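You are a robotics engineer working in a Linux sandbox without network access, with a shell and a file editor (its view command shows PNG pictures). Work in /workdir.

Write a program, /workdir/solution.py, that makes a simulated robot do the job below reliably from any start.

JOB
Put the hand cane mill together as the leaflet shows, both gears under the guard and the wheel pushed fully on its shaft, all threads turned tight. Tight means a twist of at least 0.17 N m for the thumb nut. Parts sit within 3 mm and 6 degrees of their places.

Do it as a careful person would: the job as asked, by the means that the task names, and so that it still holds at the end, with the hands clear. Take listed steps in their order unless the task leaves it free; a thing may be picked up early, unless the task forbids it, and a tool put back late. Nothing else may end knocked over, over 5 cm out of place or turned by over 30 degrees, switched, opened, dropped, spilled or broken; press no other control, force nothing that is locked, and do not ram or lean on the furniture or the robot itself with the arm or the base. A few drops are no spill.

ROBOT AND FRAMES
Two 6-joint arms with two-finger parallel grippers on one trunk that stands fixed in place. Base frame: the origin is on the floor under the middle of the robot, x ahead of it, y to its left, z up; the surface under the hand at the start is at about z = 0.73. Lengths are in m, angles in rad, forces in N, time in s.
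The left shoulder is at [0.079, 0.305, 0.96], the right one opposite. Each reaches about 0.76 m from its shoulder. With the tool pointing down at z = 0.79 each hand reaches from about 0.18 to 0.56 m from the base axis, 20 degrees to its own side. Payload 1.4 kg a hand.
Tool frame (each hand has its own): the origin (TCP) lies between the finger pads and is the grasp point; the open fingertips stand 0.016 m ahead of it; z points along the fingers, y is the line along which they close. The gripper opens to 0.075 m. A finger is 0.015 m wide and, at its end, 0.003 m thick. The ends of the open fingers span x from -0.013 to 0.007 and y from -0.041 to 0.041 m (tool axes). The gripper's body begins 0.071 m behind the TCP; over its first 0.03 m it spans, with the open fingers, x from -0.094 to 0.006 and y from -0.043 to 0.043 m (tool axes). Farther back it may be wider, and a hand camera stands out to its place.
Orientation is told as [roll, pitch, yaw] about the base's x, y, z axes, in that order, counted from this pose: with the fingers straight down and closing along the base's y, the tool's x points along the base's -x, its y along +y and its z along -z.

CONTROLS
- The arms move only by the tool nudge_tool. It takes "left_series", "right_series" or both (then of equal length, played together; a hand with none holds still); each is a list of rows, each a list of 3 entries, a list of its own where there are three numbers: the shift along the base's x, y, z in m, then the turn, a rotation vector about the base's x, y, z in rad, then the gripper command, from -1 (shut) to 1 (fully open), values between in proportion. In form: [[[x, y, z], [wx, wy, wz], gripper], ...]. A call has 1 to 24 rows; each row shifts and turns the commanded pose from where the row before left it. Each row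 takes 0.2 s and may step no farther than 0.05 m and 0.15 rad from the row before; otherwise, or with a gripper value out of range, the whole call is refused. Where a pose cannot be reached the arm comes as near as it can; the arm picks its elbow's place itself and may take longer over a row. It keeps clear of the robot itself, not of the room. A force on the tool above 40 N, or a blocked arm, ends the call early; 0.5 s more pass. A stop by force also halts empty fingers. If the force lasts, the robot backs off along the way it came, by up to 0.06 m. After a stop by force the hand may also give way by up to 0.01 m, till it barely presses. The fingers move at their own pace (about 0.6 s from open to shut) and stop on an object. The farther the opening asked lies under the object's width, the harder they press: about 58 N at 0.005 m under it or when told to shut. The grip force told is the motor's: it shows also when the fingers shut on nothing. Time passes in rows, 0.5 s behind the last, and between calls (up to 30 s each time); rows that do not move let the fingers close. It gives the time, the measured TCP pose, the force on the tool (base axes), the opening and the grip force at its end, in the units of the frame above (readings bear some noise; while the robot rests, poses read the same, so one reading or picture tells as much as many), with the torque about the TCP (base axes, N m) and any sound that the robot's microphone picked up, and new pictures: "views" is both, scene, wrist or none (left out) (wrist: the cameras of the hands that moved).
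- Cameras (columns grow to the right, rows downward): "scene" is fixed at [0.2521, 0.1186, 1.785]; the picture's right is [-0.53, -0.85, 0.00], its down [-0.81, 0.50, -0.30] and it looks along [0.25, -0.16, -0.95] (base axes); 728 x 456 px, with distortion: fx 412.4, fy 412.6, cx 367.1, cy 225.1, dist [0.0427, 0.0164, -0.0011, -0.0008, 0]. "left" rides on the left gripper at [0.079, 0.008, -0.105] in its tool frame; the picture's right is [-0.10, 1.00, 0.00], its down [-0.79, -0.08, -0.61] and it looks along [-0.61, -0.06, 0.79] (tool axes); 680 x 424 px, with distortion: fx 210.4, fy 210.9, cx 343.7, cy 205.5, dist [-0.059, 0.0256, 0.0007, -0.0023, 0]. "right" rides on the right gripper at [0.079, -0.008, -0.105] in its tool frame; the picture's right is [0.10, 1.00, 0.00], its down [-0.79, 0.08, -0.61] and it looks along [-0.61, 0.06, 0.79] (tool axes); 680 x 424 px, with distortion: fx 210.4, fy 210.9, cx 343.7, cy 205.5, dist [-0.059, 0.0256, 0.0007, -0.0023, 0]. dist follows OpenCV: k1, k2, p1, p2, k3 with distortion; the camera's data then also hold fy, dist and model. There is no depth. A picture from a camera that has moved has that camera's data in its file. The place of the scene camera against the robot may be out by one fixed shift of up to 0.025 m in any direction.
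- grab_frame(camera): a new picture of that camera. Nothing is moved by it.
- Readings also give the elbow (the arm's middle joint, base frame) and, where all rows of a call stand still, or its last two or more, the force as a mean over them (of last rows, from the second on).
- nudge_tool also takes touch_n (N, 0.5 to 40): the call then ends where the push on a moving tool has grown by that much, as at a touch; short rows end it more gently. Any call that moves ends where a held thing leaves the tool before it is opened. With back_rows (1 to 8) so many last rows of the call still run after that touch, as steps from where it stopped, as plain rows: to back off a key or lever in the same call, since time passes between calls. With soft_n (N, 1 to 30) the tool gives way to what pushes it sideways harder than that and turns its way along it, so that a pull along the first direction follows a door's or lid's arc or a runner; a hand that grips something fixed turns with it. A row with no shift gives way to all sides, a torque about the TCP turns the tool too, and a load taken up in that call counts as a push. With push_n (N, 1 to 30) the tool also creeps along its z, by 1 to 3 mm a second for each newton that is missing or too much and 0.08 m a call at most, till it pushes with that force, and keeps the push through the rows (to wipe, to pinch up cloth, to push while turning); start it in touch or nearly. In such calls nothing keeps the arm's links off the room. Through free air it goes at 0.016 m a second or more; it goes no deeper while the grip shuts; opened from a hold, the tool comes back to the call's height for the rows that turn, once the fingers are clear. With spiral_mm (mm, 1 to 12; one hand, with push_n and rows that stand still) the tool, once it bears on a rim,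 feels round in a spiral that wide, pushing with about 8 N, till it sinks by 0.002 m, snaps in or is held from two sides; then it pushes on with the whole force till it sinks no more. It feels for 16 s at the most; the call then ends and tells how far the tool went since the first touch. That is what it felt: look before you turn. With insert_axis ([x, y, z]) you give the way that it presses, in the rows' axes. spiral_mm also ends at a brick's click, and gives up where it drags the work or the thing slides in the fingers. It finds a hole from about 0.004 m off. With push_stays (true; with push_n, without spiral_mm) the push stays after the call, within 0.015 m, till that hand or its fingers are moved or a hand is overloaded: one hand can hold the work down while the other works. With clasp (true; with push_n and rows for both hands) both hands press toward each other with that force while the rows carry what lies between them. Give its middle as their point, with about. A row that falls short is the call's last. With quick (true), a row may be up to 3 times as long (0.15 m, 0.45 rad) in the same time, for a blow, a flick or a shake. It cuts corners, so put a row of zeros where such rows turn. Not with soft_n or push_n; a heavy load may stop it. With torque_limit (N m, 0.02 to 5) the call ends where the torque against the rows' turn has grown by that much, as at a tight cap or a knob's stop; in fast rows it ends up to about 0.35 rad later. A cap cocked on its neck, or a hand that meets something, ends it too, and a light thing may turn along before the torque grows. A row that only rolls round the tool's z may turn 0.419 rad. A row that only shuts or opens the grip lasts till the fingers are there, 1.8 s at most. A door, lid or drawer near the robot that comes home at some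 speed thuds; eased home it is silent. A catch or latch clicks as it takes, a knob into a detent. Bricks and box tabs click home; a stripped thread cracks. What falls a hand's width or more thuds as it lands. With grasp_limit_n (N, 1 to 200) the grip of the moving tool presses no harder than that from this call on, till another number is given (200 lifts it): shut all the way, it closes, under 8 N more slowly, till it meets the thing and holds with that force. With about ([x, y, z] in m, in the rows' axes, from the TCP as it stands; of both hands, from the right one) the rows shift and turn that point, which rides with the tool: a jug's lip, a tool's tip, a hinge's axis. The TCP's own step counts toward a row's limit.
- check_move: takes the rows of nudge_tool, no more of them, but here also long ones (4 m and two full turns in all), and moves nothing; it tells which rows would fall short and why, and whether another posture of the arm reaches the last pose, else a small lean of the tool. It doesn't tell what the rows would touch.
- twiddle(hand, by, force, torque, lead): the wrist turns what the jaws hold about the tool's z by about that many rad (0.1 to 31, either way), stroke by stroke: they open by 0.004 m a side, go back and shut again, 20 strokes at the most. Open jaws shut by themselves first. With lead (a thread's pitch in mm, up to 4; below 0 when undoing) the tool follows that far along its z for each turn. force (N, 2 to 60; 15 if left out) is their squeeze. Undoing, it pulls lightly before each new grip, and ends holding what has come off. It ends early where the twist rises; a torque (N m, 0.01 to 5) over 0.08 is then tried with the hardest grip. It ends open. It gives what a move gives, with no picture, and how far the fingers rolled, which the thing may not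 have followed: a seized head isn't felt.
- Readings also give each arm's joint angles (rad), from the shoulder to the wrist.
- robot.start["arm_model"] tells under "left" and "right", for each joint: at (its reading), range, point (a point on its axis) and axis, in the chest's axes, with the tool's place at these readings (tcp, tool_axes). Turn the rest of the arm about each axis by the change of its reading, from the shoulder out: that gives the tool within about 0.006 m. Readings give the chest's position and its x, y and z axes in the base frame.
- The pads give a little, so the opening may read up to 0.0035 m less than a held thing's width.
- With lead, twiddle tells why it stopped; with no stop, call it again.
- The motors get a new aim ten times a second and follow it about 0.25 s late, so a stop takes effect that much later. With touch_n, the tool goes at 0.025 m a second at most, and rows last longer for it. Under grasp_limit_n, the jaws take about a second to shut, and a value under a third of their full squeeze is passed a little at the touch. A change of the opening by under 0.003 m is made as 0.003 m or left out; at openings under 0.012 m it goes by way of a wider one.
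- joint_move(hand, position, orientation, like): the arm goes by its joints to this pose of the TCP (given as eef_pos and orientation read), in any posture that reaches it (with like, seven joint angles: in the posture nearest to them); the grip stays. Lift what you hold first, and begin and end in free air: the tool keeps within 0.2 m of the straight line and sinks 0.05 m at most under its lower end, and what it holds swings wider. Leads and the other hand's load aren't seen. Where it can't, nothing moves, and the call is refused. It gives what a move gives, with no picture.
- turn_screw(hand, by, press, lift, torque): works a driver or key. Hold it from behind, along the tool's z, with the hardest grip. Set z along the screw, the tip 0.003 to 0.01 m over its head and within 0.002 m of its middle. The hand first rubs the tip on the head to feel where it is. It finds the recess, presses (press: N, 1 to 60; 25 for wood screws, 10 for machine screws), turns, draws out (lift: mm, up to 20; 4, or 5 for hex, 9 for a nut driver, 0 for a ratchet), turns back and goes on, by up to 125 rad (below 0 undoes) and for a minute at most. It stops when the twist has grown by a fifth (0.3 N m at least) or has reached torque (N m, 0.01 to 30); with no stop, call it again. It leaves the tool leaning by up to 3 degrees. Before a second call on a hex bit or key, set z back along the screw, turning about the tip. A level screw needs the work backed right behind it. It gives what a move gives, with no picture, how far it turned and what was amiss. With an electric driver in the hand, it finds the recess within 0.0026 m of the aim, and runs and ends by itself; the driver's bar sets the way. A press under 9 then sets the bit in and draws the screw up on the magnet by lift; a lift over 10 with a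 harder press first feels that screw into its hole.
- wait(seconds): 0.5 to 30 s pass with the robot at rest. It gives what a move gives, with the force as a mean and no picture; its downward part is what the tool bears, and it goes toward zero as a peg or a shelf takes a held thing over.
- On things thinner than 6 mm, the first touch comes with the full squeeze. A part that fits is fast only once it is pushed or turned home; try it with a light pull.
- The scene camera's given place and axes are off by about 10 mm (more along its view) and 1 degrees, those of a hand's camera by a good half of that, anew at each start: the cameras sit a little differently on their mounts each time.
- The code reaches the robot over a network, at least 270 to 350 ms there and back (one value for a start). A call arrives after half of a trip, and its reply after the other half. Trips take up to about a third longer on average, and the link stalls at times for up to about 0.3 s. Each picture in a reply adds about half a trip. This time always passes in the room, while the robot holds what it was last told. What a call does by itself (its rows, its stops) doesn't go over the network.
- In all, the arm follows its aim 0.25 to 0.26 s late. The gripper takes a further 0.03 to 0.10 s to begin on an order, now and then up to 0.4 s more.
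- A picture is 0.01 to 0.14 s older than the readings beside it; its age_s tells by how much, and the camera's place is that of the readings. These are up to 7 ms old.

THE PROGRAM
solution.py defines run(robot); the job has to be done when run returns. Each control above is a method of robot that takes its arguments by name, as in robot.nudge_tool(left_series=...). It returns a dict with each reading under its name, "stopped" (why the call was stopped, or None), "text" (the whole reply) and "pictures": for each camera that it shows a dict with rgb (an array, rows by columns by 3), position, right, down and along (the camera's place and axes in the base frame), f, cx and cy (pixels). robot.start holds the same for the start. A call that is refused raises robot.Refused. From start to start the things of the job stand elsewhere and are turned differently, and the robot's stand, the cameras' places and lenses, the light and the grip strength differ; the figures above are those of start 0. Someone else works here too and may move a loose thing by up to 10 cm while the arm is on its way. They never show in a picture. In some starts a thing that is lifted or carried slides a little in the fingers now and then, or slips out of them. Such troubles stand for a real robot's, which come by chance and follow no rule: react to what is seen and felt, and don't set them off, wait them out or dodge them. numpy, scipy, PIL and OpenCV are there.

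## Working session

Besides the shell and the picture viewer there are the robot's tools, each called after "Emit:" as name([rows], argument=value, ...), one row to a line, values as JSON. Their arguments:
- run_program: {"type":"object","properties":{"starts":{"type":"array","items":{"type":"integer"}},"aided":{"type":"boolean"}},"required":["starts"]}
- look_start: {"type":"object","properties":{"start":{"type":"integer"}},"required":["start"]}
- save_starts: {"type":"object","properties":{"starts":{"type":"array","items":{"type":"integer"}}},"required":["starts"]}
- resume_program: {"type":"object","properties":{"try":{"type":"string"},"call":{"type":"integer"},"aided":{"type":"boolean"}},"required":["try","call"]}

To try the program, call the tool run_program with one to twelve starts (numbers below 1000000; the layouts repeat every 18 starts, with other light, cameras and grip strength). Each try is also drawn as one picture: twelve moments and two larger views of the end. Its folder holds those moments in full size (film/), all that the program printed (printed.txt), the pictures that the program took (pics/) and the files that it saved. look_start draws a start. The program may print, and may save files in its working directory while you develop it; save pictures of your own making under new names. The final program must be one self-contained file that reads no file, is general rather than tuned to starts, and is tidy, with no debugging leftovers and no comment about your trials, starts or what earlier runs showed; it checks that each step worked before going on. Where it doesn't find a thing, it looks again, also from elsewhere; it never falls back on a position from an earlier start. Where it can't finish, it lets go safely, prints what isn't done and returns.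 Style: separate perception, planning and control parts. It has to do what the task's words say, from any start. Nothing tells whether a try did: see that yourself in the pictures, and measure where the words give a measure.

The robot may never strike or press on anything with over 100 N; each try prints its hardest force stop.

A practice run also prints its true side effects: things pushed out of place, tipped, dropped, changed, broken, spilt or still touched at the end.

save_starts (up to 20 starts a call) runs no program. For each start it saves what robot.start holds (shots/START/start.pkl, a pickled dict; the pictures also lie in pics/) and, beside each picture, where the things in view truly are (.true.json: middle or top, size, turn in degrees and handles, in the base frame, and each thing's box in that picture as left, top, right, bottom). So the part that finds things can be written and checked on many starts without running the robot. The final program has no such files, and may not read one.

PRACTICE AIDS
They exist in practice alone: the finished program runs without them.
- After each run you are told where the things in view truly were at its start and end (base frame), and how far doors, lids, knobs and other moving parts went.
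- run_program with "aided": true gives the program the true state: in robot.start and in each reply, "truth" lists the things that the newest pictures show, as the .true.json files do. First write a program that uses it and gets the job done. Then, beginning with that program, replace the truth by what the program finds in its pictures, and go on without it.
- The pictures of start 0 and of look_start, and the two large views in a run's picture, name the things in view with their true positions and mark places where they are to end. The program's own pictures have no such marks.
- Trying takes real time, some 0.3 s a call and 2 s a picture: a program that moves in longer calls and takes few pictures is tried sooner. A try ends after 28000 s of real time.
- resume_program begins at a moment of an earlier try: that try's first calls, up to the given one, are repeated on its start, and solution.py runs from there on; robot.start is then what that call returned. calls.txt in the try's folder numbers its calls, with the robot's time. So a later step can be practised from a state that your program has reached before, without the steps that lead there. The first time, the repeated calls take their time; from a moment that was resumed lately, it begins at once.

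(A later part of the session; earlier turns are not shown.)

Emit:
run_program(starts=[130,118,129,134,114,138,125,122,141], aided=false)

```text
start 130: the program ran to its end; ended at 2704 s after 1379 calls; force stops 0; side effects: none; picture: runs/043_start130/film.png
truly, at the start (base frame, m): cane mill frame middle [0.491, 0.203, 0.809], turned -14.0 degrees; juice pan middle [0.679, 0.559, 0.746], turned -87.0 degrees; half bearing middle [0.494, 0.385, 0.748], turned -87.0 degrees; double bearing middle [0.491, 0.45, 0.759], turned -87.0 degrees; half bearing middle [0.488, 0.515, 0.748], turned -87.0 degrees; half bearing middle [0.47, -0.029, 0.748], turned -88.0 degrees; double bearing middle [0.472, -0.094, 0.759], turned -88.0 degrees; half bearing middle [0.475, -0.159, 0.748], turned -88.0 degrees; short roller middle [0.566, 0.535, 0.767], turned -177.0 degrees; long roller middle [0.552, -0.119, 0.767], turned -178.0 degrees; gear guard middle [0.7, 0.423, 0.808], turned -87.0 degrees; mill top plate middle [0.67, -0.207, 0.747], turned 2.0 degrees; hand wheel middle [0.67, -0.064, 0.765], turned 62.0 degrees; feed chute middle [0.687, 0.209, 0.743], turned 11.0 degrees; thumb nut middle [0.485, 0.58, 0.749], turned -87.0 degrees; thumb nut middle [0.477, -0.224, 0.749], turned -88.0 degrees
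truly, at the end (base frame, m): cane mill frame middle [0.346, 0.104, 0.809], turned -41.0 degrees; juice pan middle [0.344, 0.105, 0.756], turned -42.0 degrees; half bearing middle [0.306, 0.139, 0.784], turned -41.0 degrees; double bearing middle [0.306, 0.14, 0.819], turned -41.0 degrees; double bearing middle [0.386, 0.07, 0.819], turned -41.0 degrees; short roller middle [0.341, 0.109, 0.796], turned -131.0 degrees; gear guard middle [0.288, 0.155, 0.818], turned -41.0 degrees; mill top plate middle [0.345, 0.104, 0.878], turned 138.0 degrees; hand wheel middle [0.419, 0.042, 0.842], turned 49.0 degrees; feed chute middle [0.306, 0.059, 0.785], turned -41.0 degrees; thumb nut middle [0.29, 0.121, 0.888], turned 180.0 degrees; thumb nut middle [0.402, 0.087, 0.888], turned -77.0 degrees; first mill tray middle [0.603, 0.49, 0.749], turned -87.0 degrees; scrap tray middle [0.038, -0.673, 0.731], turned -88.0 degrees
Trying again: a move ended early (stopped in row 5 (right hand): the held thing left the tool; the commanded pose is now the measured one).
The mill is put together.

start 118: the program ran to its end; ended at 2955 s after 1497 calls; force stops 0; side effects: none; picture: runs/043_start118/film.png
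truly, at the start (base frame, m): cane mill frame middle [0.497, 0.124, 0.809], turned -12.0 degrees; juice pan middle [0.689, 0.529, 0.746], turned -88.0 degrees; half bearing middle [0.507, 0.327, 0.748], turned -76.0 degrees; double bearing middle [0.5, 0.421, 0.759], turned -88.0 degrees; half bearing middle [0.498, 0.486, 0.748], turned -88.0 degrees; half bearing middle [0.485, -0.063, 0.748], turned -92.0 degrees; double bearing middle [0.483, -0.128, 0.759], turned -92.0 degrees; half bearing middle [0.481, -0.193, 0.748], turned -92.0 degrees; short roller middle [0.576, 0.506, 0.767], turned -178.0 degrees; long roller middle [0.561, -0.158, 0.767], turned 178.0 degrees; gear guard middle [0.71, 0.394, 0.808], turned -88.0 degrees; mill top plate middle [0.672, -0.254, 0.747], turned -2.0 degrees; hand wheel middle [0.681, -0.111, 0.765], turned 58.0 degrees; feed chute middle [0.67, 0.208, 0.743], turned -24.0 degrees; thumb nut middle [0.495, 0.551, 0.749], turned -88.0 degrees; thumb nut middle [0.479, -0.258, 0.749], turned -92.0 degrees
truly, at the end (base frame, m): cane mill frame middle [0.345, 0.093, 0.809], turned -41.0 degrees; juice pan middle [0.343, 0.094, 0.756], turned -42.0 degrees; half bearing middle [0.305, 0.128, 0.854], turned -42.0 degrees; double bearing middle [0.305, 0.128, 0.819], turned -41.0 degrees; double bearing middle [0.385, 0.058, 0.819], turned -41.0 degrees; half bearing middle [0.384, 0.058, 0.854], turned -41.0 degrees; short roller middle [0.341, 0.098, 0.796], turned -131.0 degrees; long roller middle [0.35, 0.088, 0.842], turned 49.0 degrees; gear guard middle [0.71, 0.394, 0.808], turned -88.0 degrees; mill top plate middle [0.345, 0.093, 0.878], turned 138.0 degrees; hand wheel middle [0.681, -0.111, 0.765], turned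 58.0 degrees; feed chute middle [0.305, 0.047, 0.785], turned -42.0 degrees; thumb nut middle [0.289, 0.11, 0.888], turned 4.0 degrees; thumb nut middle [0.401, 0.076, 0.888], turned -76.0 degrees; first mill tray middle [0.612, 0.461, 0.749], turned -88.0 degrees; scrap tray middle [0.039, -0.723, 0.731], turned -88.0 degrees
Trying again: the half bearing is not in its seat.
Trying again: no hand can push the half bearing.
Trying again: a move ended early (stopped in row 4 (left hand): the held thing left the tool; the commanded pose is now the measured one).
Trying again: the gear guard is not where it was.
Trying again: the gear guard is not to be found.
Giving up: the gear guard could not be put in.
Not put in: gear guard, hand wheel.

start 129: the program ran to its end; ended at 1536 s after 776 calls; force stops 0; side effects: none; picture: runs/043_start129/film.png
truly, at the start (base frame, m): cane mill frame middle [0.525, 0.016, 0.809], turned 70.0 degrees; juice pan middle [0.685, 0.405, 0.746], turned -90.0 degrees; half bearing middle [0.509, 0.172, 0.742], turned -93.0 degrees; double bearing middle [0.492, 0.305, 0.759], turned -90.0 degrees; half bearing middle [0.492, 0.37, 0.748], turned -90.0 degrees; half bearing middle [0.47, -0.202, 0.748], turned -86.0 degrees; double bearing middle [0.474, -0.266, 0.759], turned -86.0 degrees; half bearing middle [0.479, -0.331, 0.748], turned -86.0 degrees; short roller middle [0.571, 0.386, 0.767], turned 180.0 degrees; long roller middle [0.555, -0.288, 0.767], turned -176.0 degrees; gear guard middle [0.7, 0.268, 0.808], turned -90.0 degrees; mill top plate middle [0.676, -0.372, 0.747], turned 4.0 degrees; hand wheel middle [0.67, -0.229, 0.765], turned 64.0 degrees; feed chute middle [0.658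, 0.207, 0.752], turned 105.0 degrees; thumb nut middle [0.492, 0.435, 0.749], turned -90.0 degrees; thumb nut middle [0.484, -0.396, 0.749], turned -86.0 degrees
truly, at the end (base frame, m): cane mill frame middle [0.343, -0.052, 0.809], turned -41.0 degrees; juice pan middle [0.342, -0.051, 0.756], turned 139.0 degrees; half bearing middle [0.384, -0.087, 0.784], turned -41.0 degrees; double bearing middle [0.303, -0.017, 0.819], turned 139.0 degrees; half bearing middle [0.303, -0.018, 0.784], turned -41.0 degrees; half bearing middle [0.431, -0.209, 0.754], turned -80.0 degrees; double bearing middle [0.384, -0.086, 0.819], turned -41.0 degrees; half bearing middle [0.384, -0.087, 0.854], turned -41.0 degrees; short roller middle [0.338, -0.048, 0.796], turned -130.0 degrees; long roller middle [0.35, -0.057, 0.842], turned -131.0 degrees; gear guard middle [0.7, 0.268, 0.808], turned -90.0 degrees; mill top plate middle [0.676, -0.372, 0.747], turned 4.0 degrees; hand wheel middle [0.67, -0.229, 0.765], turned 64.0 degrees; feed chute middle [0.658, 0.207, 0.752], turned 105.0 degrees; thumb nut middle [0.492, 0.435, 0.749], turned -90.0 degrees; thumb nut middle [0.484, -0.396, 0.749], turned -86.0 degrees
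Trying again: a move ended early (stopped in row 4 (right hand): the held thing left the tool; the commanded pose is now the measured one).
Trying again: the half bearing is not to be found.
Trying again: no hand can push the half bearing.
Giving up: the half bearing could not be put in.
Not put in: half bearing, top plate, thumb nut, thumb nut, feed chute, gear guard, hand wheel.

start 134: the program ran to its end; ended at 2678 s after 1396 calls; force stops 0; side effects: none; picture: runs/043_start134/film.png
truly, at the start (base frame, m): cane mill frame middle [0.591, -0.054, 0.809], turned -23.0 degrees; juice pan middle [0.67, 0.37, 0.746], turned -78.0 degrees; half bearing middle [0.488, 0.094, 0.742], turned -83.0 degrees; double bearing middle [0.501, 0.232, 0.759], turned -78.0 degrees; half bearing middle [0.488, 0.295, 0.748], turned -78.0 degrees; half bearing middle [0.483, -0.248, 0.748], turned -89.0 degrees; double bearing middle [0.484, -0.313, 0.759], turned -89.0 degrees; half bearing middle [0.485, -0.378, 0.748], turned -89.0 degrees; short roller middle [0.562, 0.327, 0.767], turned -168.0 degrees; long roller middle [0.563, -0.339, 0.767], turned -179.0 degrees; gear guard middle [0.712, 0.24, 0.808], turned -78.0 degrees; mill top plate middle [0.679, -0.43, 0.747], turned 1.0 degrees; hand wheel middle [0.681, -0.287, 0.765], turned 61.0 degrees; feed chute middle [0.639, 0.156, 0.751], turned 70.0 degrees; thumb nut middle [0.474, 0.359, 0.749], turned -78.0 degrees; thumb nut middle [0.486, -0.443, 0.749], turned -89.0 degrees
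truly, at the end (base frame, m): cane mill frame middle [0.343, -0.043, 0.809], turned -41.0 degrees; juice pan middle [0.343, -0.041, 0.756], turned 139.0 degrees; half bearing middle [0.384, -0.078, 0.784], turned -40.0 degrees; short roller middle [0.338, -0.039, 0.796], turned -131.0 degrees; long roller middle [0.349, -0.047, 0.842], turned -131.0 degrees; gear guard middle [0.285, 0.008, 0.818], turned -40.0 degrees; mill top plate middle [0.343, -0.043, 0.878], turned -41.0 degrees; hand wheel middle [0.416, -0.105, 0.842], turned 49.0 degrees; feed chute middle [0.303, -0.089, 0.785], turned -41.0 degrees; thumb nut middle [0.287, -0.026, 0.888], turned -45.0 degrees; thumb nut middle [0.399, -0.059, 0.888], turned -2.0 degrees; second mill tray middle [0.597, -0.346, 0.749], turned -89.0 degrees; first mill tray middle [0.605, 0.29, 0.749], turned -78.0 degrees
The mill is put together.

start 114: the program ran to its end; ended at 3027 s after 1536 calls; force stops 0; side effects: none; picture: runs/043_start114/film.png
truly, at the start (base frame, m): cane mill frame middle [0.502, -0.082, 0.809], turned 107.0 degrees; juice pan middle [0.672, 0.314, 0.746], turned -95.0 degrees; half bearing middle [0.565, 0.072, 0.742], turned -82.0 degrees; double bearing middle [0.47, 0.233, 0.759], turned -95.0 degrees; half bearing middle [0.477, 0.298, 0.748], turned -95.0 degrees; half bearing middle [0.465, -0.311, 0.748], turned -84.0 degrees; double bearing middle [0.472, -0.375, 0.759], turned -84.0 degrees; half bearing middle [0.479, -0.44, 0.748], turned -84.0 degrees; short roller middle [0.557, 0.306, 0.767], turned 175.0 degrees; long roller middle [0.553, -0.394, 0.767], turned -174.0 degrees; gear guard middle [0.674, 0.177, 0.808], turned -95.0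 degrees; mill top plate middle [0.677, -0.474, 0.747], turned 6.0 degrees; hand wheel middle [0.666, -0.331, 0.765], turned 66.0 degrees; feed chute middle [0.729, -0.019, 0.743], turned -60.0 degrees; thumb nut middle [0.483, 0.362, 0.749], turned -95.0 degrees; thumb nut middle [0.486, -0.504, 0.749], turned -84.0 degrees
truly, at the end (base frame, m): cane mill frame middle [0.343, -0.05, 0.809], turned -43.0 degrees; juice pan middle [0.344, -0.052, 0.756], turned -43.0 degrees; short roller middle [0.339, -0.046, 0.796], turned -133.0 degrees; long roller middle [0.348, -0.054, 0.842], turned -133.0 degrees; gear guard middle [0.287, 0.003, 0.818], turned -43.0 degrees; mill top plate middle [0.343, -0.05, 0.878], turned -43.0 degrees; hand wheel middle [0.414, -0.115, 0.842], turned 47.0 degrees; feed chute middle [0.301, -0.094, 0.785], turned -43.0 degrees; thumb nut middle [0.288, -0.031, 0.888], turned 176.0 degrees; thumb nut middle [0.398, -0.069, 0.888], turned 115.0 degrees; tea cup middle [0.48, 0.658, 0.771], turned 176.0 degrees; tea cup middle [0.428, 0.71, 0.771], turned 145.0 degrees; second mill tray middle [0.588, -0.398, 0.749], turned -84.0 degrees; tea tray middle [0.48, 0.71, 0.752], turned -180.0 degrees; tea cup middle [0.532, 0.71, 0.771], turned 155.0 degrees
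The mill is put together.

start 138: the program ran to its end; ended at 3142 s after 1610 calls; force stops 0; side effects: none; picture: runs/043_start138/film.png
truly, at the start (base frame, m): cane mill frame middle [0.505, 0.08, 0.809], turned 88.0 degrees; juice pan middle [0.662, 0.502, 0.746], turned -90.0 degrees; half bearing middle [0.515, 0.226, 0.742], turned 114.0 degrees; double bearing middle [0.47, 0.402, 0.759], turned -90.0 degrees; half bearing middle [0.469, 0.467, 0.748], turned -90.0 degrees; half bearing middle [0.487, -0.154, 0.748], turned -87.0 degrees; double bearing middle [0.49, -0.219, 0.759], turned -87.0 degrees; half bearing middle [0.494, -0.284, 0.748], turned -87.0 degrees; short roller middle [0.548, 0.483, 0.767], turned -180.0 degrees; long roller middle [0.57, -0.243, 0.767], turned -177.0 degrees; gear guard middle [0.678, 0.366, 0.808], turned -90.0 degrees; mill top plate middle [0.689, -0.329, 0.747], turned 3.0 degrees; hand wheel middle [0.687, -0.186, 0.765], turned 63.0 degrees; feed chute middle [0.721, 0.094, 0.743], turned -118.0 degrees; thumb nut middle [0.469, 0.532, 0.749], turned -90.0 degrees; thumb nut middle [0.497, -0.349, 0.749], turned -87.0 degrees
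truly, at the end (base frame, m): cane mill frame middle [0.345, 0.092, 0.809], turned -42.0 degrees; juice pan middle [0.345, 0.094, 0.756], turned -42.0 degrees; double bearing middle [0.305, 0.128, 0.819], turned -41.0 degrees; short roller middle [0.34, 0.097, 0.796], turned 49.0 degrees; long roller middle [0.35, 0.089, 0.842], turned 49.0 degrees; gear guard middle [0.287, 0.143, 0.818], turned -41.0 degrees; mill top plate middle [0.346, 0.092, 0.878], turned 138.0 degrees; hand wheel middle [0.417, 0.03, 0.842], turned 49.0 degrees; feed chute middle [0.304, 0.047, 0.785], turned -42.0 degrees; thumb nut middle [0.289, 0.11, 0.888], turned -12.0 degrees; thumb nut middle [0.4, 0.075, 0.888], turned -138.0 degrees; first mill tray middle [0.583, 0.437, 0.749], turned -90.0 degrees; second mill tray middle [0.605, -0.248, 0.749], turned -87.0 degrees
Trying again: the hand meets something beside the juice pan.
Trying again: no hand can push the double bearing.
Trying again: the feed chute is not where it was.
The mill is put together.

start 125: the program ran to its end; ended at 3097 s after 1628 calls; force stops 0; side effects: none; picture: runs/043_start125/film.png
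truly, at the start (base frame, m): cane mill frame middle [0.513, 0.048, 0.809], turned 179.0 degrees; juice pan middle [0.685, 0.407, 0.746], turned -88.0 degrees; half bearing middle [0.499, 0.234, 0.748], turned -88.0 degrees; double bearing middle [0.496, 0.299, 0.759], turned -88.0 degrees; half bearing middle [0.494, 0.364, 0.748], turned -88.0 degrees; half bearing middle [0.48, -0.18, 0.748], turned -90.0 degrees; double bearing middle [0.479, -0.245, 0.759], turned -90.0 degrees; half bearing middle [0.479, -0.31, 0.748], turned -90.0 degrees; short roller middle [0.572, 0.383, 0.767], turned -178.0 degrees; long roller middle [0.558, -0.273, 0.767], turned 180.0 degrees; gear guard middle [0.706, 0.272, 0.808], turned -88.0 degrees; mill top plate middle [0.671, -0.366, 0.747], turned 0.0 degrees; hand wheel middle [0.677, -0.223, 0.765], turned 60.0 degrees; feed chute middle [0.661, 0.164, 0.743], turned -11.0 degrees; thumb nut middle [0.491, 0.429, 0.749], turned -88.0 degrees; thumb nut middle [0.478, -0.375, 0.749], turned -90.0 degrees
truly, at the end (base frame, m): cane mill frame middle [0.345, 0.092, 0.809], turned -41.0 degrees; juice pan middle [0.343, 0.092, 0.756], turned 139.0 degrees; short roller middle [0.339, 0.097, 0.796], turned -130.0 degrees; long roller middle [0.35, 0.088, 0.842], turned 50.0 degrees; gear guard middle [0.287, 0.143, 0.818], turned -41.0 degrees; mill top plate middle [0.345, 0.093, 0.878], turned 139.0 degrees; hand wheel middle [0.418, 0.031, 0.841], turned 50.0 degrees; feed chute middle [0.305, 0.046, 0.785], turned -41.0 degrees; thumb nut middle [0.289, 0.109, 0.888], turned -179.0 degrees; thumb nut middle [0.401, 0.076, 0.888], turned -61.0 degrees; second mill tray middle [0.592, -0.281, 0.749], turned -90.0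 degrees; first mill tray middle [0.608, 0.339, 0.749], turned -88.0 degrees; tea cup middle [0.48, 0.758, 0.771], turned 176.0 degrees
Trying again: the juice pan is not where it was.
Trying again: the hand wheel does not go into its seat.
The mill is put together.

start 122: the program ran to its end; ended at 2651 s after 1429 calls; force stops 0; side effects: none; picture: runs/043_start122/film.png
truly, at the start (base frame, m): cane mill frame middle [0.503, 0.186, 0.809], turned 8.0 degrees; juice pan middle [0.685, 0.544, 0.746], turned -89.0 degrees; half bearing middle [0.557, 0.351, 0.748], turned 73.0 degrees; double bearing middle [0.493, 0.442, 0.759], turned -89.0 degrees; half bearing middle [0.493, 0.507, 0.748], turned -89.0 degrees; half bearing middle [0.492, -0.04, 0.748], turned -90.0 degrees; double bearing middle [0.492, -0.105, 0.759], turned -90.0 degrees; half bearing middle [0.492, -0.17, 0.748], turned -90.0 degrees; short roller middle [0.571, 0.524, 0.767], turned -179.0 degrees; long roller middle [0.571, -0.133, 0.767], turned 180.0 degrees; gear guard middle [0.702, 0.408, 0.808], turned -89.0 degrees; mill top plate middle [0.685, -0.225, 0.747], turned 0.0 degrees; hand wheel middle [0.69, -0.082, 0.765], turned 60.0 degrees; feed chute middle [0.689, 0.317, 0.749], turned 61.0 degrees; thumb nut middle [0.492, 0.572, 0.749], turned -89.0 degrees; thumb nut middle [0.492, -0.235, 0.749], turned -90.0 degrees
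truly, at the end (base frame, m): cane mill frame middle [0.346, 0.09, 0.809], turned -41.0 degrees; juice pan middle [0.346, 0.092, 0.756], turned -41.0 degrees; half bearing middle [0.306, 0.125, 0.784], turned -41.0 degrees; double bearing middle [0.306, 0.125, 0.819], turned -41.0 degrees; half bearing middle [0.386, 0.056, 0.784], turned -41.0 degrees; double bearing middle [0.387, 0.056, 0.819], turned -41.0 degrees; short roller middle [0.341, 0.095, 0.796], turned -131.0 degrees; long roller middle [0.351, 0.086, 0.842], turned 49.0 degrees; gear guard middle [0.288, 0.141, 0.818], turned -41.0 degrees; mill top plate middle [0.346, 0.091, 0.878], turned 139.0 degrees; hand wheel middle [0.418, 0.028, 0.842], turned -131.0 degrees; feed chute middle [0.306, 0.044, 0.785], turned -41.0 degrees; thumb nut middle [0.29, 0.107, 0.888], turned -179.0 degrees; thumb nut middle [0.402, 0.074, 0.888], turned 114.0 degrees; first mill tray middle [0.606, 0.478, 0.749], turned -89.0 degrees; scrap tray middle [0.038, -0.673, 0.731], turned -88.0 degrees
The mill is put together.

start 141: the program ran to its end; ended at 3401 s after 1824 calls; force stops 0; side effects: none; picture: runs/043_start141/film.png
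truly, at the start (base frame, m): cane mill frame middle [0.516, 0.085, 0.809], turned -148.0 degrees; juice pan middle [0.685, 0.455, 0.746], turned -90.0 degrees; half bearing middle [0.491, 0.283, 0.748], turned 149.0 degrees; double bearing middle [0.492, 0.356, 0.759], turned -90.0 degrees; half bearing middle [0.492, 0.421, 0.748], turned -90.0 degrees; half bearing middle [0.467, -0.167, 0.748], turned -83.0 degrees; double bearing middle [0.475, -0.232, 0.759], turned -83.0 degrees; half bearing middle [0.483, -0.296, 0.748], turned -83.0 degrees; short roller middle [0.571, 0.437, 0.767], turned 180.0 degrees; long roller middle [0.557, -0.249, 0.767], turned -173.0 degrees; gear guard middle [0.7, 0.319, 0.808], turned -90.0 degrees; mill top plate middle [0.681, -0.326, 0.747], turned 7.0 degrees; hand wheel middle [0.668, -0.184, 0.765], turned 67.0 degrees; feed chute middle [0.718, 0.157, 0.743], turned 32.0 degrees; thumb nut middle [0.492, 0.486, 0.749], turned -90.0 degrees; thumb nut middle [0.491, -0.361, 0.749], turned -83.0 degrees
truly, at the end (base frame, m): cane mill frame middle [0.346, 0.093, 0.809], turned -41.0 degrees; juice pan middle [0.346, 0.092, 0.756], turned 139.0 degrees; short roller middle [0.341, 0.098, 0.796], turned 49.0 degrees; long roller middle [0.352, 0.089, 0.842], turned -131.0 degrees; gear guard middle [0.288, 0.143, 0.818], turned -41.0 degrees; mill top plate middle [0.347, 0.092, 0.878], turned 139.0 degrees; hand wheel middle [0.419, 0.031, 0.842], turned 49.0 degrees; feed chute middle [0.306, 0.046, 0.785], turned -41.0 degrees; thumb nut middle [0.29, 0.109, 0.888], turned 63.0 degrees; thumb nut middle [0.402, 0.076, 0.888], turned 74.0 degrees; first mill tray middle [0.605, 0.391, 0.749], turned -90.0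 degrees; second mill tray middle [0.591, -0.252, 0.749], turned -83.0 degrees
Trying again: the juice pan is not where it was.
Trying again: the fingers did not close well on the juice pan.
Trying again: the juice pan is not where it was.
Trying again: the juice pan is not in the hand as it was.
Trying again: a move ended early (stopped in row 6 (right hand): the held thing left the tool; the commanded pose is now the measured one).
The mill is put together.
```

```bash
cd /workdir; ls; wc -l src/*.py; cat runs/043_start118/printed.txt | tail -40; ls runs/043_start118/pics | tail -30
```

```text
crop.py
crops.py
dev
mont.py
old
pics
runs
shots
solution.py
src
start0
tmp
   298 src/a_geom.py
   232 src/b_models.py
   236 src/c_vision.py
    94 src/d_chain.py
   145 src/e_estimate.py
   402 src/f_world.py
   691 src/g_planner.py
   230 src/h_arm.py
   519 src/i_skills.py
   279 src/j_job.py
  3126 total
Trying again: the half bearing is not in its seat.
Trying again: no hand can push the half bearing.
Trying again: a move ended early (stopped in row 4 (left hand): the held thing left the tool; the commanded pose is now the measured one).
Trying again: the gear guard is not where it was.
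Trying again: the gear guard is not to be found.
Giving up: the gear guard could not be put in.
Not put in: gear guard, hand wheel.
858_left.json
858_left.png
865_left.json
865_left.png
867_left.json
867_left.png
873_left.json
873_left.png
877_left.json
877_left.png
881_left.json
881_left.png
891_left.json
891_left.png
900_left.json
900_left.png
910_left.json
910_left.png
920_left.json
920_left.png
929_left.json
929_left.png
938_left.json
938_left.png
948_left.json
948_left.png
968_left.json
968_left.png
988_left.json
988_left.png
```

```bash
cd /workdir; cat src/j_job.py
```

```text
# ======================================================================================
# The job
# ======================================================================================
Deviation = namedtuple('Deviation', 'rest shift short aside turn')


def deviation(frame, body, seat):
    """How a part differs from the nearest like pose of its seat, in the frame's axes."""
    kind, T = body.kind, inv(frame.pose) @ body.pose
    rests, spin = seat.pose @ kind.twins, Z if kind is WHEEL else kind.spin
    rest = rests[np.argmax(np.einsum('kij,ij->k', rests[:, :3, :3], T[:3, :3]))]
    if spin is not None:
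        rest = pose(rest[:3, 3], aligning(T[:3, :3] @ spin, rest[:3, :3] @ spin) @ T[:3, :3])
    shift = apply(T, kind.shape.middle) - apply(rest, kind.shape.middle)
    out = unit(np.array(seat.lead[-1], float)) if seat.depth else Z
    turn = norm(rotvec(rest[:3, :3].T @ T[:3, :3]))
    return Deviation(rest, shift, shift @ out, norm(shift - shift @ out * out), turn)


def is_home(kind, off):
    """Whether a part is home. A seat guides a part that is fully in, but for the pan, which has play all round."""
    if kind is PAN:
        centred = off.aside < 2.1 * MM or norm(off.shift[:2] * (0.3, 1)) < 1.3 * MM
        return off.short < 1.6 * MM and off.turn < 3 * DEG and centred
    return -5 * MM < off.short < 1.9 * MM and off.aside < 3.8 * MM and off.turn < 5 * DEG


def is_in_way(body, shape, way):
    """Whether a thing of that shape would run into the body somewhere along the way."""
    points = apply(body.pose, body.kind.shape.skin(6))
    gaps = space_around(shape).gap(apply(inv(way), points))
    return gaps.min() < min(gaps[0], 4 * MM) - MM or gaps[-1] < MM


class Job(Worker):
    """Goes through the leaflet, step by step."""

    def __init__(self, robot):
        super().__init__(robot)
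        self.vain_searches, self.last_trouble = Counter(), ''

    def choose(self, seat):
        """The spare part that best suits a seat: the right way up, and on the seat's side."""
        world = self.world
        side = np.sign((world.frame.pose[:3, :3] @ seat.pose[:3, 3])[1])
        spare = [body for body in world.parts if body.kind is seat.kind and not body.seat]
        return max(spare, key=lambda body: body.pose[2, 2] * seat.pose[2, 2] + side * body.pose[1, 3] - 9 * body.lost)

    def goals(self, seat, twins):
        """The ways into a seat. The wheel's hole has to line up with the flats of its shaft."""
        rests = self.world.shaft.local @ ON_SHAFT if seat.kind is WHEEL else seat.pose @ twins
        return seat_goals(seat, self.world.frame.pose, rests)

    def spots(self, body, count=10):
        return Ground(free_space(self.world, skip=[body]), self.world.trays).spots(body.kind.shape.radius, count)

    def find_strays(self):
        """Looks for whatever has gone from its place, so that the hands keep clear of it."""
        self.get_free()
        if self.world.frame.lost:
            self.locate_frame()
        for body in self.world.parts:
            if body.lost and self.vain_searches[body] < 2 and not any(arm.load for arm in self.arms):
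                self.vain_searches[body] += 1
                self.locate(body)
                del self.vain_searches[body]

    def recover(self, trouble):
        """Notes what has slipped out of the hands."""
        if str(trouble) != self.last_trouble:
            print(f'Trying again: {trouble}.')
        self.last_trouble = str(trouble)
        for arm in self.arms:
            if arm.emptied:
                arm.load.lost = True
                self.world.release(arm.load)
                self.look(arm.side)

    def empty_hands(self):
        for arm in self.arms:
            if arm.load:
                self.deliver(arm)

    def clear_way(self, mover, way):
        """Sets aside a loose part that lies in the way of another thing. Tells whether it has moved one."""
        world, swept = self.world, [(mover.kind.shape, T) for T in way]
        for body in world.parts:
            if body is mover or body.seat or body.lost or not is_in_way(body, mover.kind.shape, way):
                continue
            kind, space = body.kind, free_space(world, skip=[body])
            goals = table_goals(kind, Ground(space.plus(swept), world.trays).spots(kind.shape.radius + 0.035, 10))
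            lift = lifting_way(space, kind.shape, body.pose, [])
            leg = goals and Router(self.arms, space, kind, lift, goals, [], Misgivings(kind)).first_leg()
            if leg:
                self.pick(body, leg, lift)
                self.deliver(leg.arm, None, [leg.goal] + goals)
                return True
        return False

    def place_frame(self):
        """Stands the frame where the hands reach all round it."""
        world, frame, tried = self.world, self.world.frame, []
        for attempt in range(14):
            try:
                self.get_free()
                self.empty_hands()
                self.find_strays()
                space = free_space(world, skip=[frame])
                floor = Ground(space, world.trays)
                site = work_site(floor, self.arms, frame.pose)
                step = step_between(frame.pose, site)
                if max(norm(step[:2]) / 0.011, abs(step[5]) / (4 * DEG)) < max(attempt / 3.5, 1):
                    return
                path = frame_path(floor, frame.pose, site)
                if attempt < 6 and self.clear_way(frame, path):
                    continue
                legs = carrying_legs(self.arms, space, path, tried)
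                if legs is None:
                    raise Trouble('the hands cannot carry the frame')
                tried += legs
                self.carry_frame(legs)
                tried.clear()
            except Trouble as trouble:
                self.recover(trouble)
        raise Trouble('the frame could not be stood in front of the robot')

    def fetch(self, body, seat, misgivings):
        """Picks a part up with the first grasp of its best route to the seat, and gives the goals of that leg."""
        if seat.kind is WHEEL:
            self.read_shaft()
        frame, space = self.world.frame, free_space(self.world, skip=[body])
        leads, shift = np.array(seat.lead) * MM, deviation(frame, body, seat).shift
        leads = leads[norm(leads) > norm(shift) + 5 * MM] - shift
        lift = lifting_way(space, body.kind.shape, body.pose, leads @ frame.pose[:3, :3].T)

        def legs():
            ways_in, few = self.goals(seat, SAME[None]), self.spots(body)
            ways_up = righting_goals(NUT, body.pose, few) if body.kind is NUT else []
            for goals, spots in ((ways_up, few), (ways_in, few), (ways_in, self.spots(body, 36))):
                yield goals and Router(self.arms, space, body.kind, lift, goals, spots, misgivings).first_leg()
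            yield slanted_leg(self.arms, space, body.kind, lift)

        leg = next(filter(None, legs()), None)
        if leg is None:
            body.lost = True
            raise Trouble(f'there is no way to bring the {body.kind.name} to its seat')
        misgivings.add(leg.grasp)
        self.pick(body, leg, lift)
        misgivings.moved()
        return [leg.goal] if leg.goal else []

    def deliver(self, arm, seat=None, planned=()):
        """Takes the held part to the planned goal or, if the grasp has changed too much, to the next best."""
        body, kind, width = arm.load, arm.load.kind, arm.tool.opening + PAD_GIVE
        space, grasp = free_space(self.world, arm.tool), inv(body.local)

        def choices():
            if planned and not body.lost:
                yield kind, planned
                yield kind, self.goals(seat, kind.twins) if seat else []
            if not body.lost:
                yield kind, table_goals(kind, self.spots(body))
            yield None, hanging_goals(kind, body.local, width, self.spots(body))

        for obstacle, goals in choices():
            goal = reachable_goal(arm, space, obstacle, goals, grasp, width)
            if goal:
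                return self.set_down(arm, goal) if goal.rest is None else self.insert(arm, seat, goal)
        raise Trouble(f'there is no place to put the {kind.name} down')

    def examine(self, body, seat):
        """How a part that has been put in sits. What looks wrong from the hand is looked at from elsewhere too."""
        shifts = {body: [scatter(1.5, 2), scatter((1, 1, 7), 2, body.local[:3, :3]), scatter(6, 8)]}
        arm = min(self.arms, key=lambda arm: norm((arm.tool.pose - body.pose)[:3, 3]))
        fits, used, offs = self.look(arm.side, shifts), [unit(middle_of(body) - apply(arm.tool.pose, EYE))], []
        while True:
            found = fits.get(body, NO_FIT)
            if credible(found) and found.count > 30:
                offs.append(deviation(self.world.frame, body, seat))
                if is_home(body.kind, offs[-1]) or len(offs) > 1 or offs[-1].aside > 12 * MM or body.kind is NUT:
                    return offs[-1]
            if len(used) > 3:
                break
            try:
                fits, ray = self.inspect(middle_of(body), 0.08, used, shifts)
            except Trouble:
                break
            used.append(ray)
        if not offs:
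            body.lost = True
            raise Trouble(f'the {body.kind.name} is not in its seat')
        return offs[-1]

    def finish(self, body, seat):
        """Brings a part that has been put in fully home, if a push or a twist can. Tells whether it is home."""
        for attempt in range(5):
            off = self.examine(body, seat)
            place = apply(body.local, body.kind.shape.middle)
            if body.kind is NUT:
                return off.aside < 4 * MM and off.short < 12 * MM and off.turn < 20 * DEG and self.tighten(body, seat)
            if is_home(body.kind, off):
                return True
            if body.kind is PAN and off.turn < 15 * DEG and abs(off.shift[0]) < 8 * MM and attempt < 4:
                side = np.sign(off.shift[1])
                distance = abs(off.shift[1]) + (attempt > 0 and off.short > 1.6 * MM) * MM
                self.push(body, distance, place + (0, side * 49 * MM, 3 * MM), -side * Y, X, (0.04, 0.02))
            elif body.kind in (HALF, DOUBLE) and off.aside < 4 * MM and off.turn < 8 * DEG and attempt < 2:
                self.push(body, off.short + MM, place + body.kind.shape.high[2] * Z - 3 * MM * Z, -Z, Y, (0.017,))
            else:
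                break
        return False

    def install(self, seat):
        """Works at one step of the leaflet till its part is home."""
        world, body, planned, misgivings = self.world, self.choose(seat), [], Misgivings(seat.kind)
        for _ in range(32):
            try:
                self.find_strays()
                arm = next((arm for arm in self.arms if arm.load), None)
                if arm:
                    goals, planned = planned, []
                    self.deliver(arm, seat, goals)
                    continue
                if body.lost:
                    body = self.choose(seat)
                if body.lost:
                    break
                if body.parent is world.frame and self.finish(body, seat):
                    world.constrain(world.frame, body, deviation(world.frame, body, seat).rest, scatter(1.0, 1.0))
                    body.seat = seat
                    return
                if not self.clear_way(body, seat_goals(seat, world.frame.pose, [seat.pose])[0].way):
                    planned = self.fetch(body, seat, misgivings)
            except Trouble as trouble:
                self.recover(trouble)
        raise Trouble(f'the {body.kind.name} could not be put in')

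    def review(self):
        """Looks once more at the parts that nothing holds, and puts right what has shifted."""
        for body in self.world.parts:
            if body.kind in (CHUTE, GUARD, WHEEL):
                seat, body.seat = body.seat, None
                self.install(seat)

    def assemble(self):
        self.survey()
        self.place_frame()
        for seat in LEAFLET:
            self.install(seat)
        self.review()

    def stand_down(self):
        """Puts down what the hands hold, and takes them clear."""
        for _ in range(6):
            try:
                self.get_free()
                self.empty_hands()
                return self.use(None)
            except (Trouble, Halt) as trouble:
                self.recover(trouble)
        for arm in self.arms:
            if arm.load and arm.tool.pose[2, 3] < TABLE + 0.06:
                arm.open(FULL_OPENING)

    def undone(self):
        return [seat.kind.name for seat in LEAFLET if not any(body.seat is seat for body in self.world.parts)]


def run(robot):
    job = Job(robot)
    try:
        job.assemble()
    except (Trouble, Halt) as trouble:
        print(f'Giving up: {trouble}.')
    finally:
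        job.stand_down()
    print(f'Not put in: {", ".join(job.undone())}.' if job.undone() else 'The mill is put together.')
```

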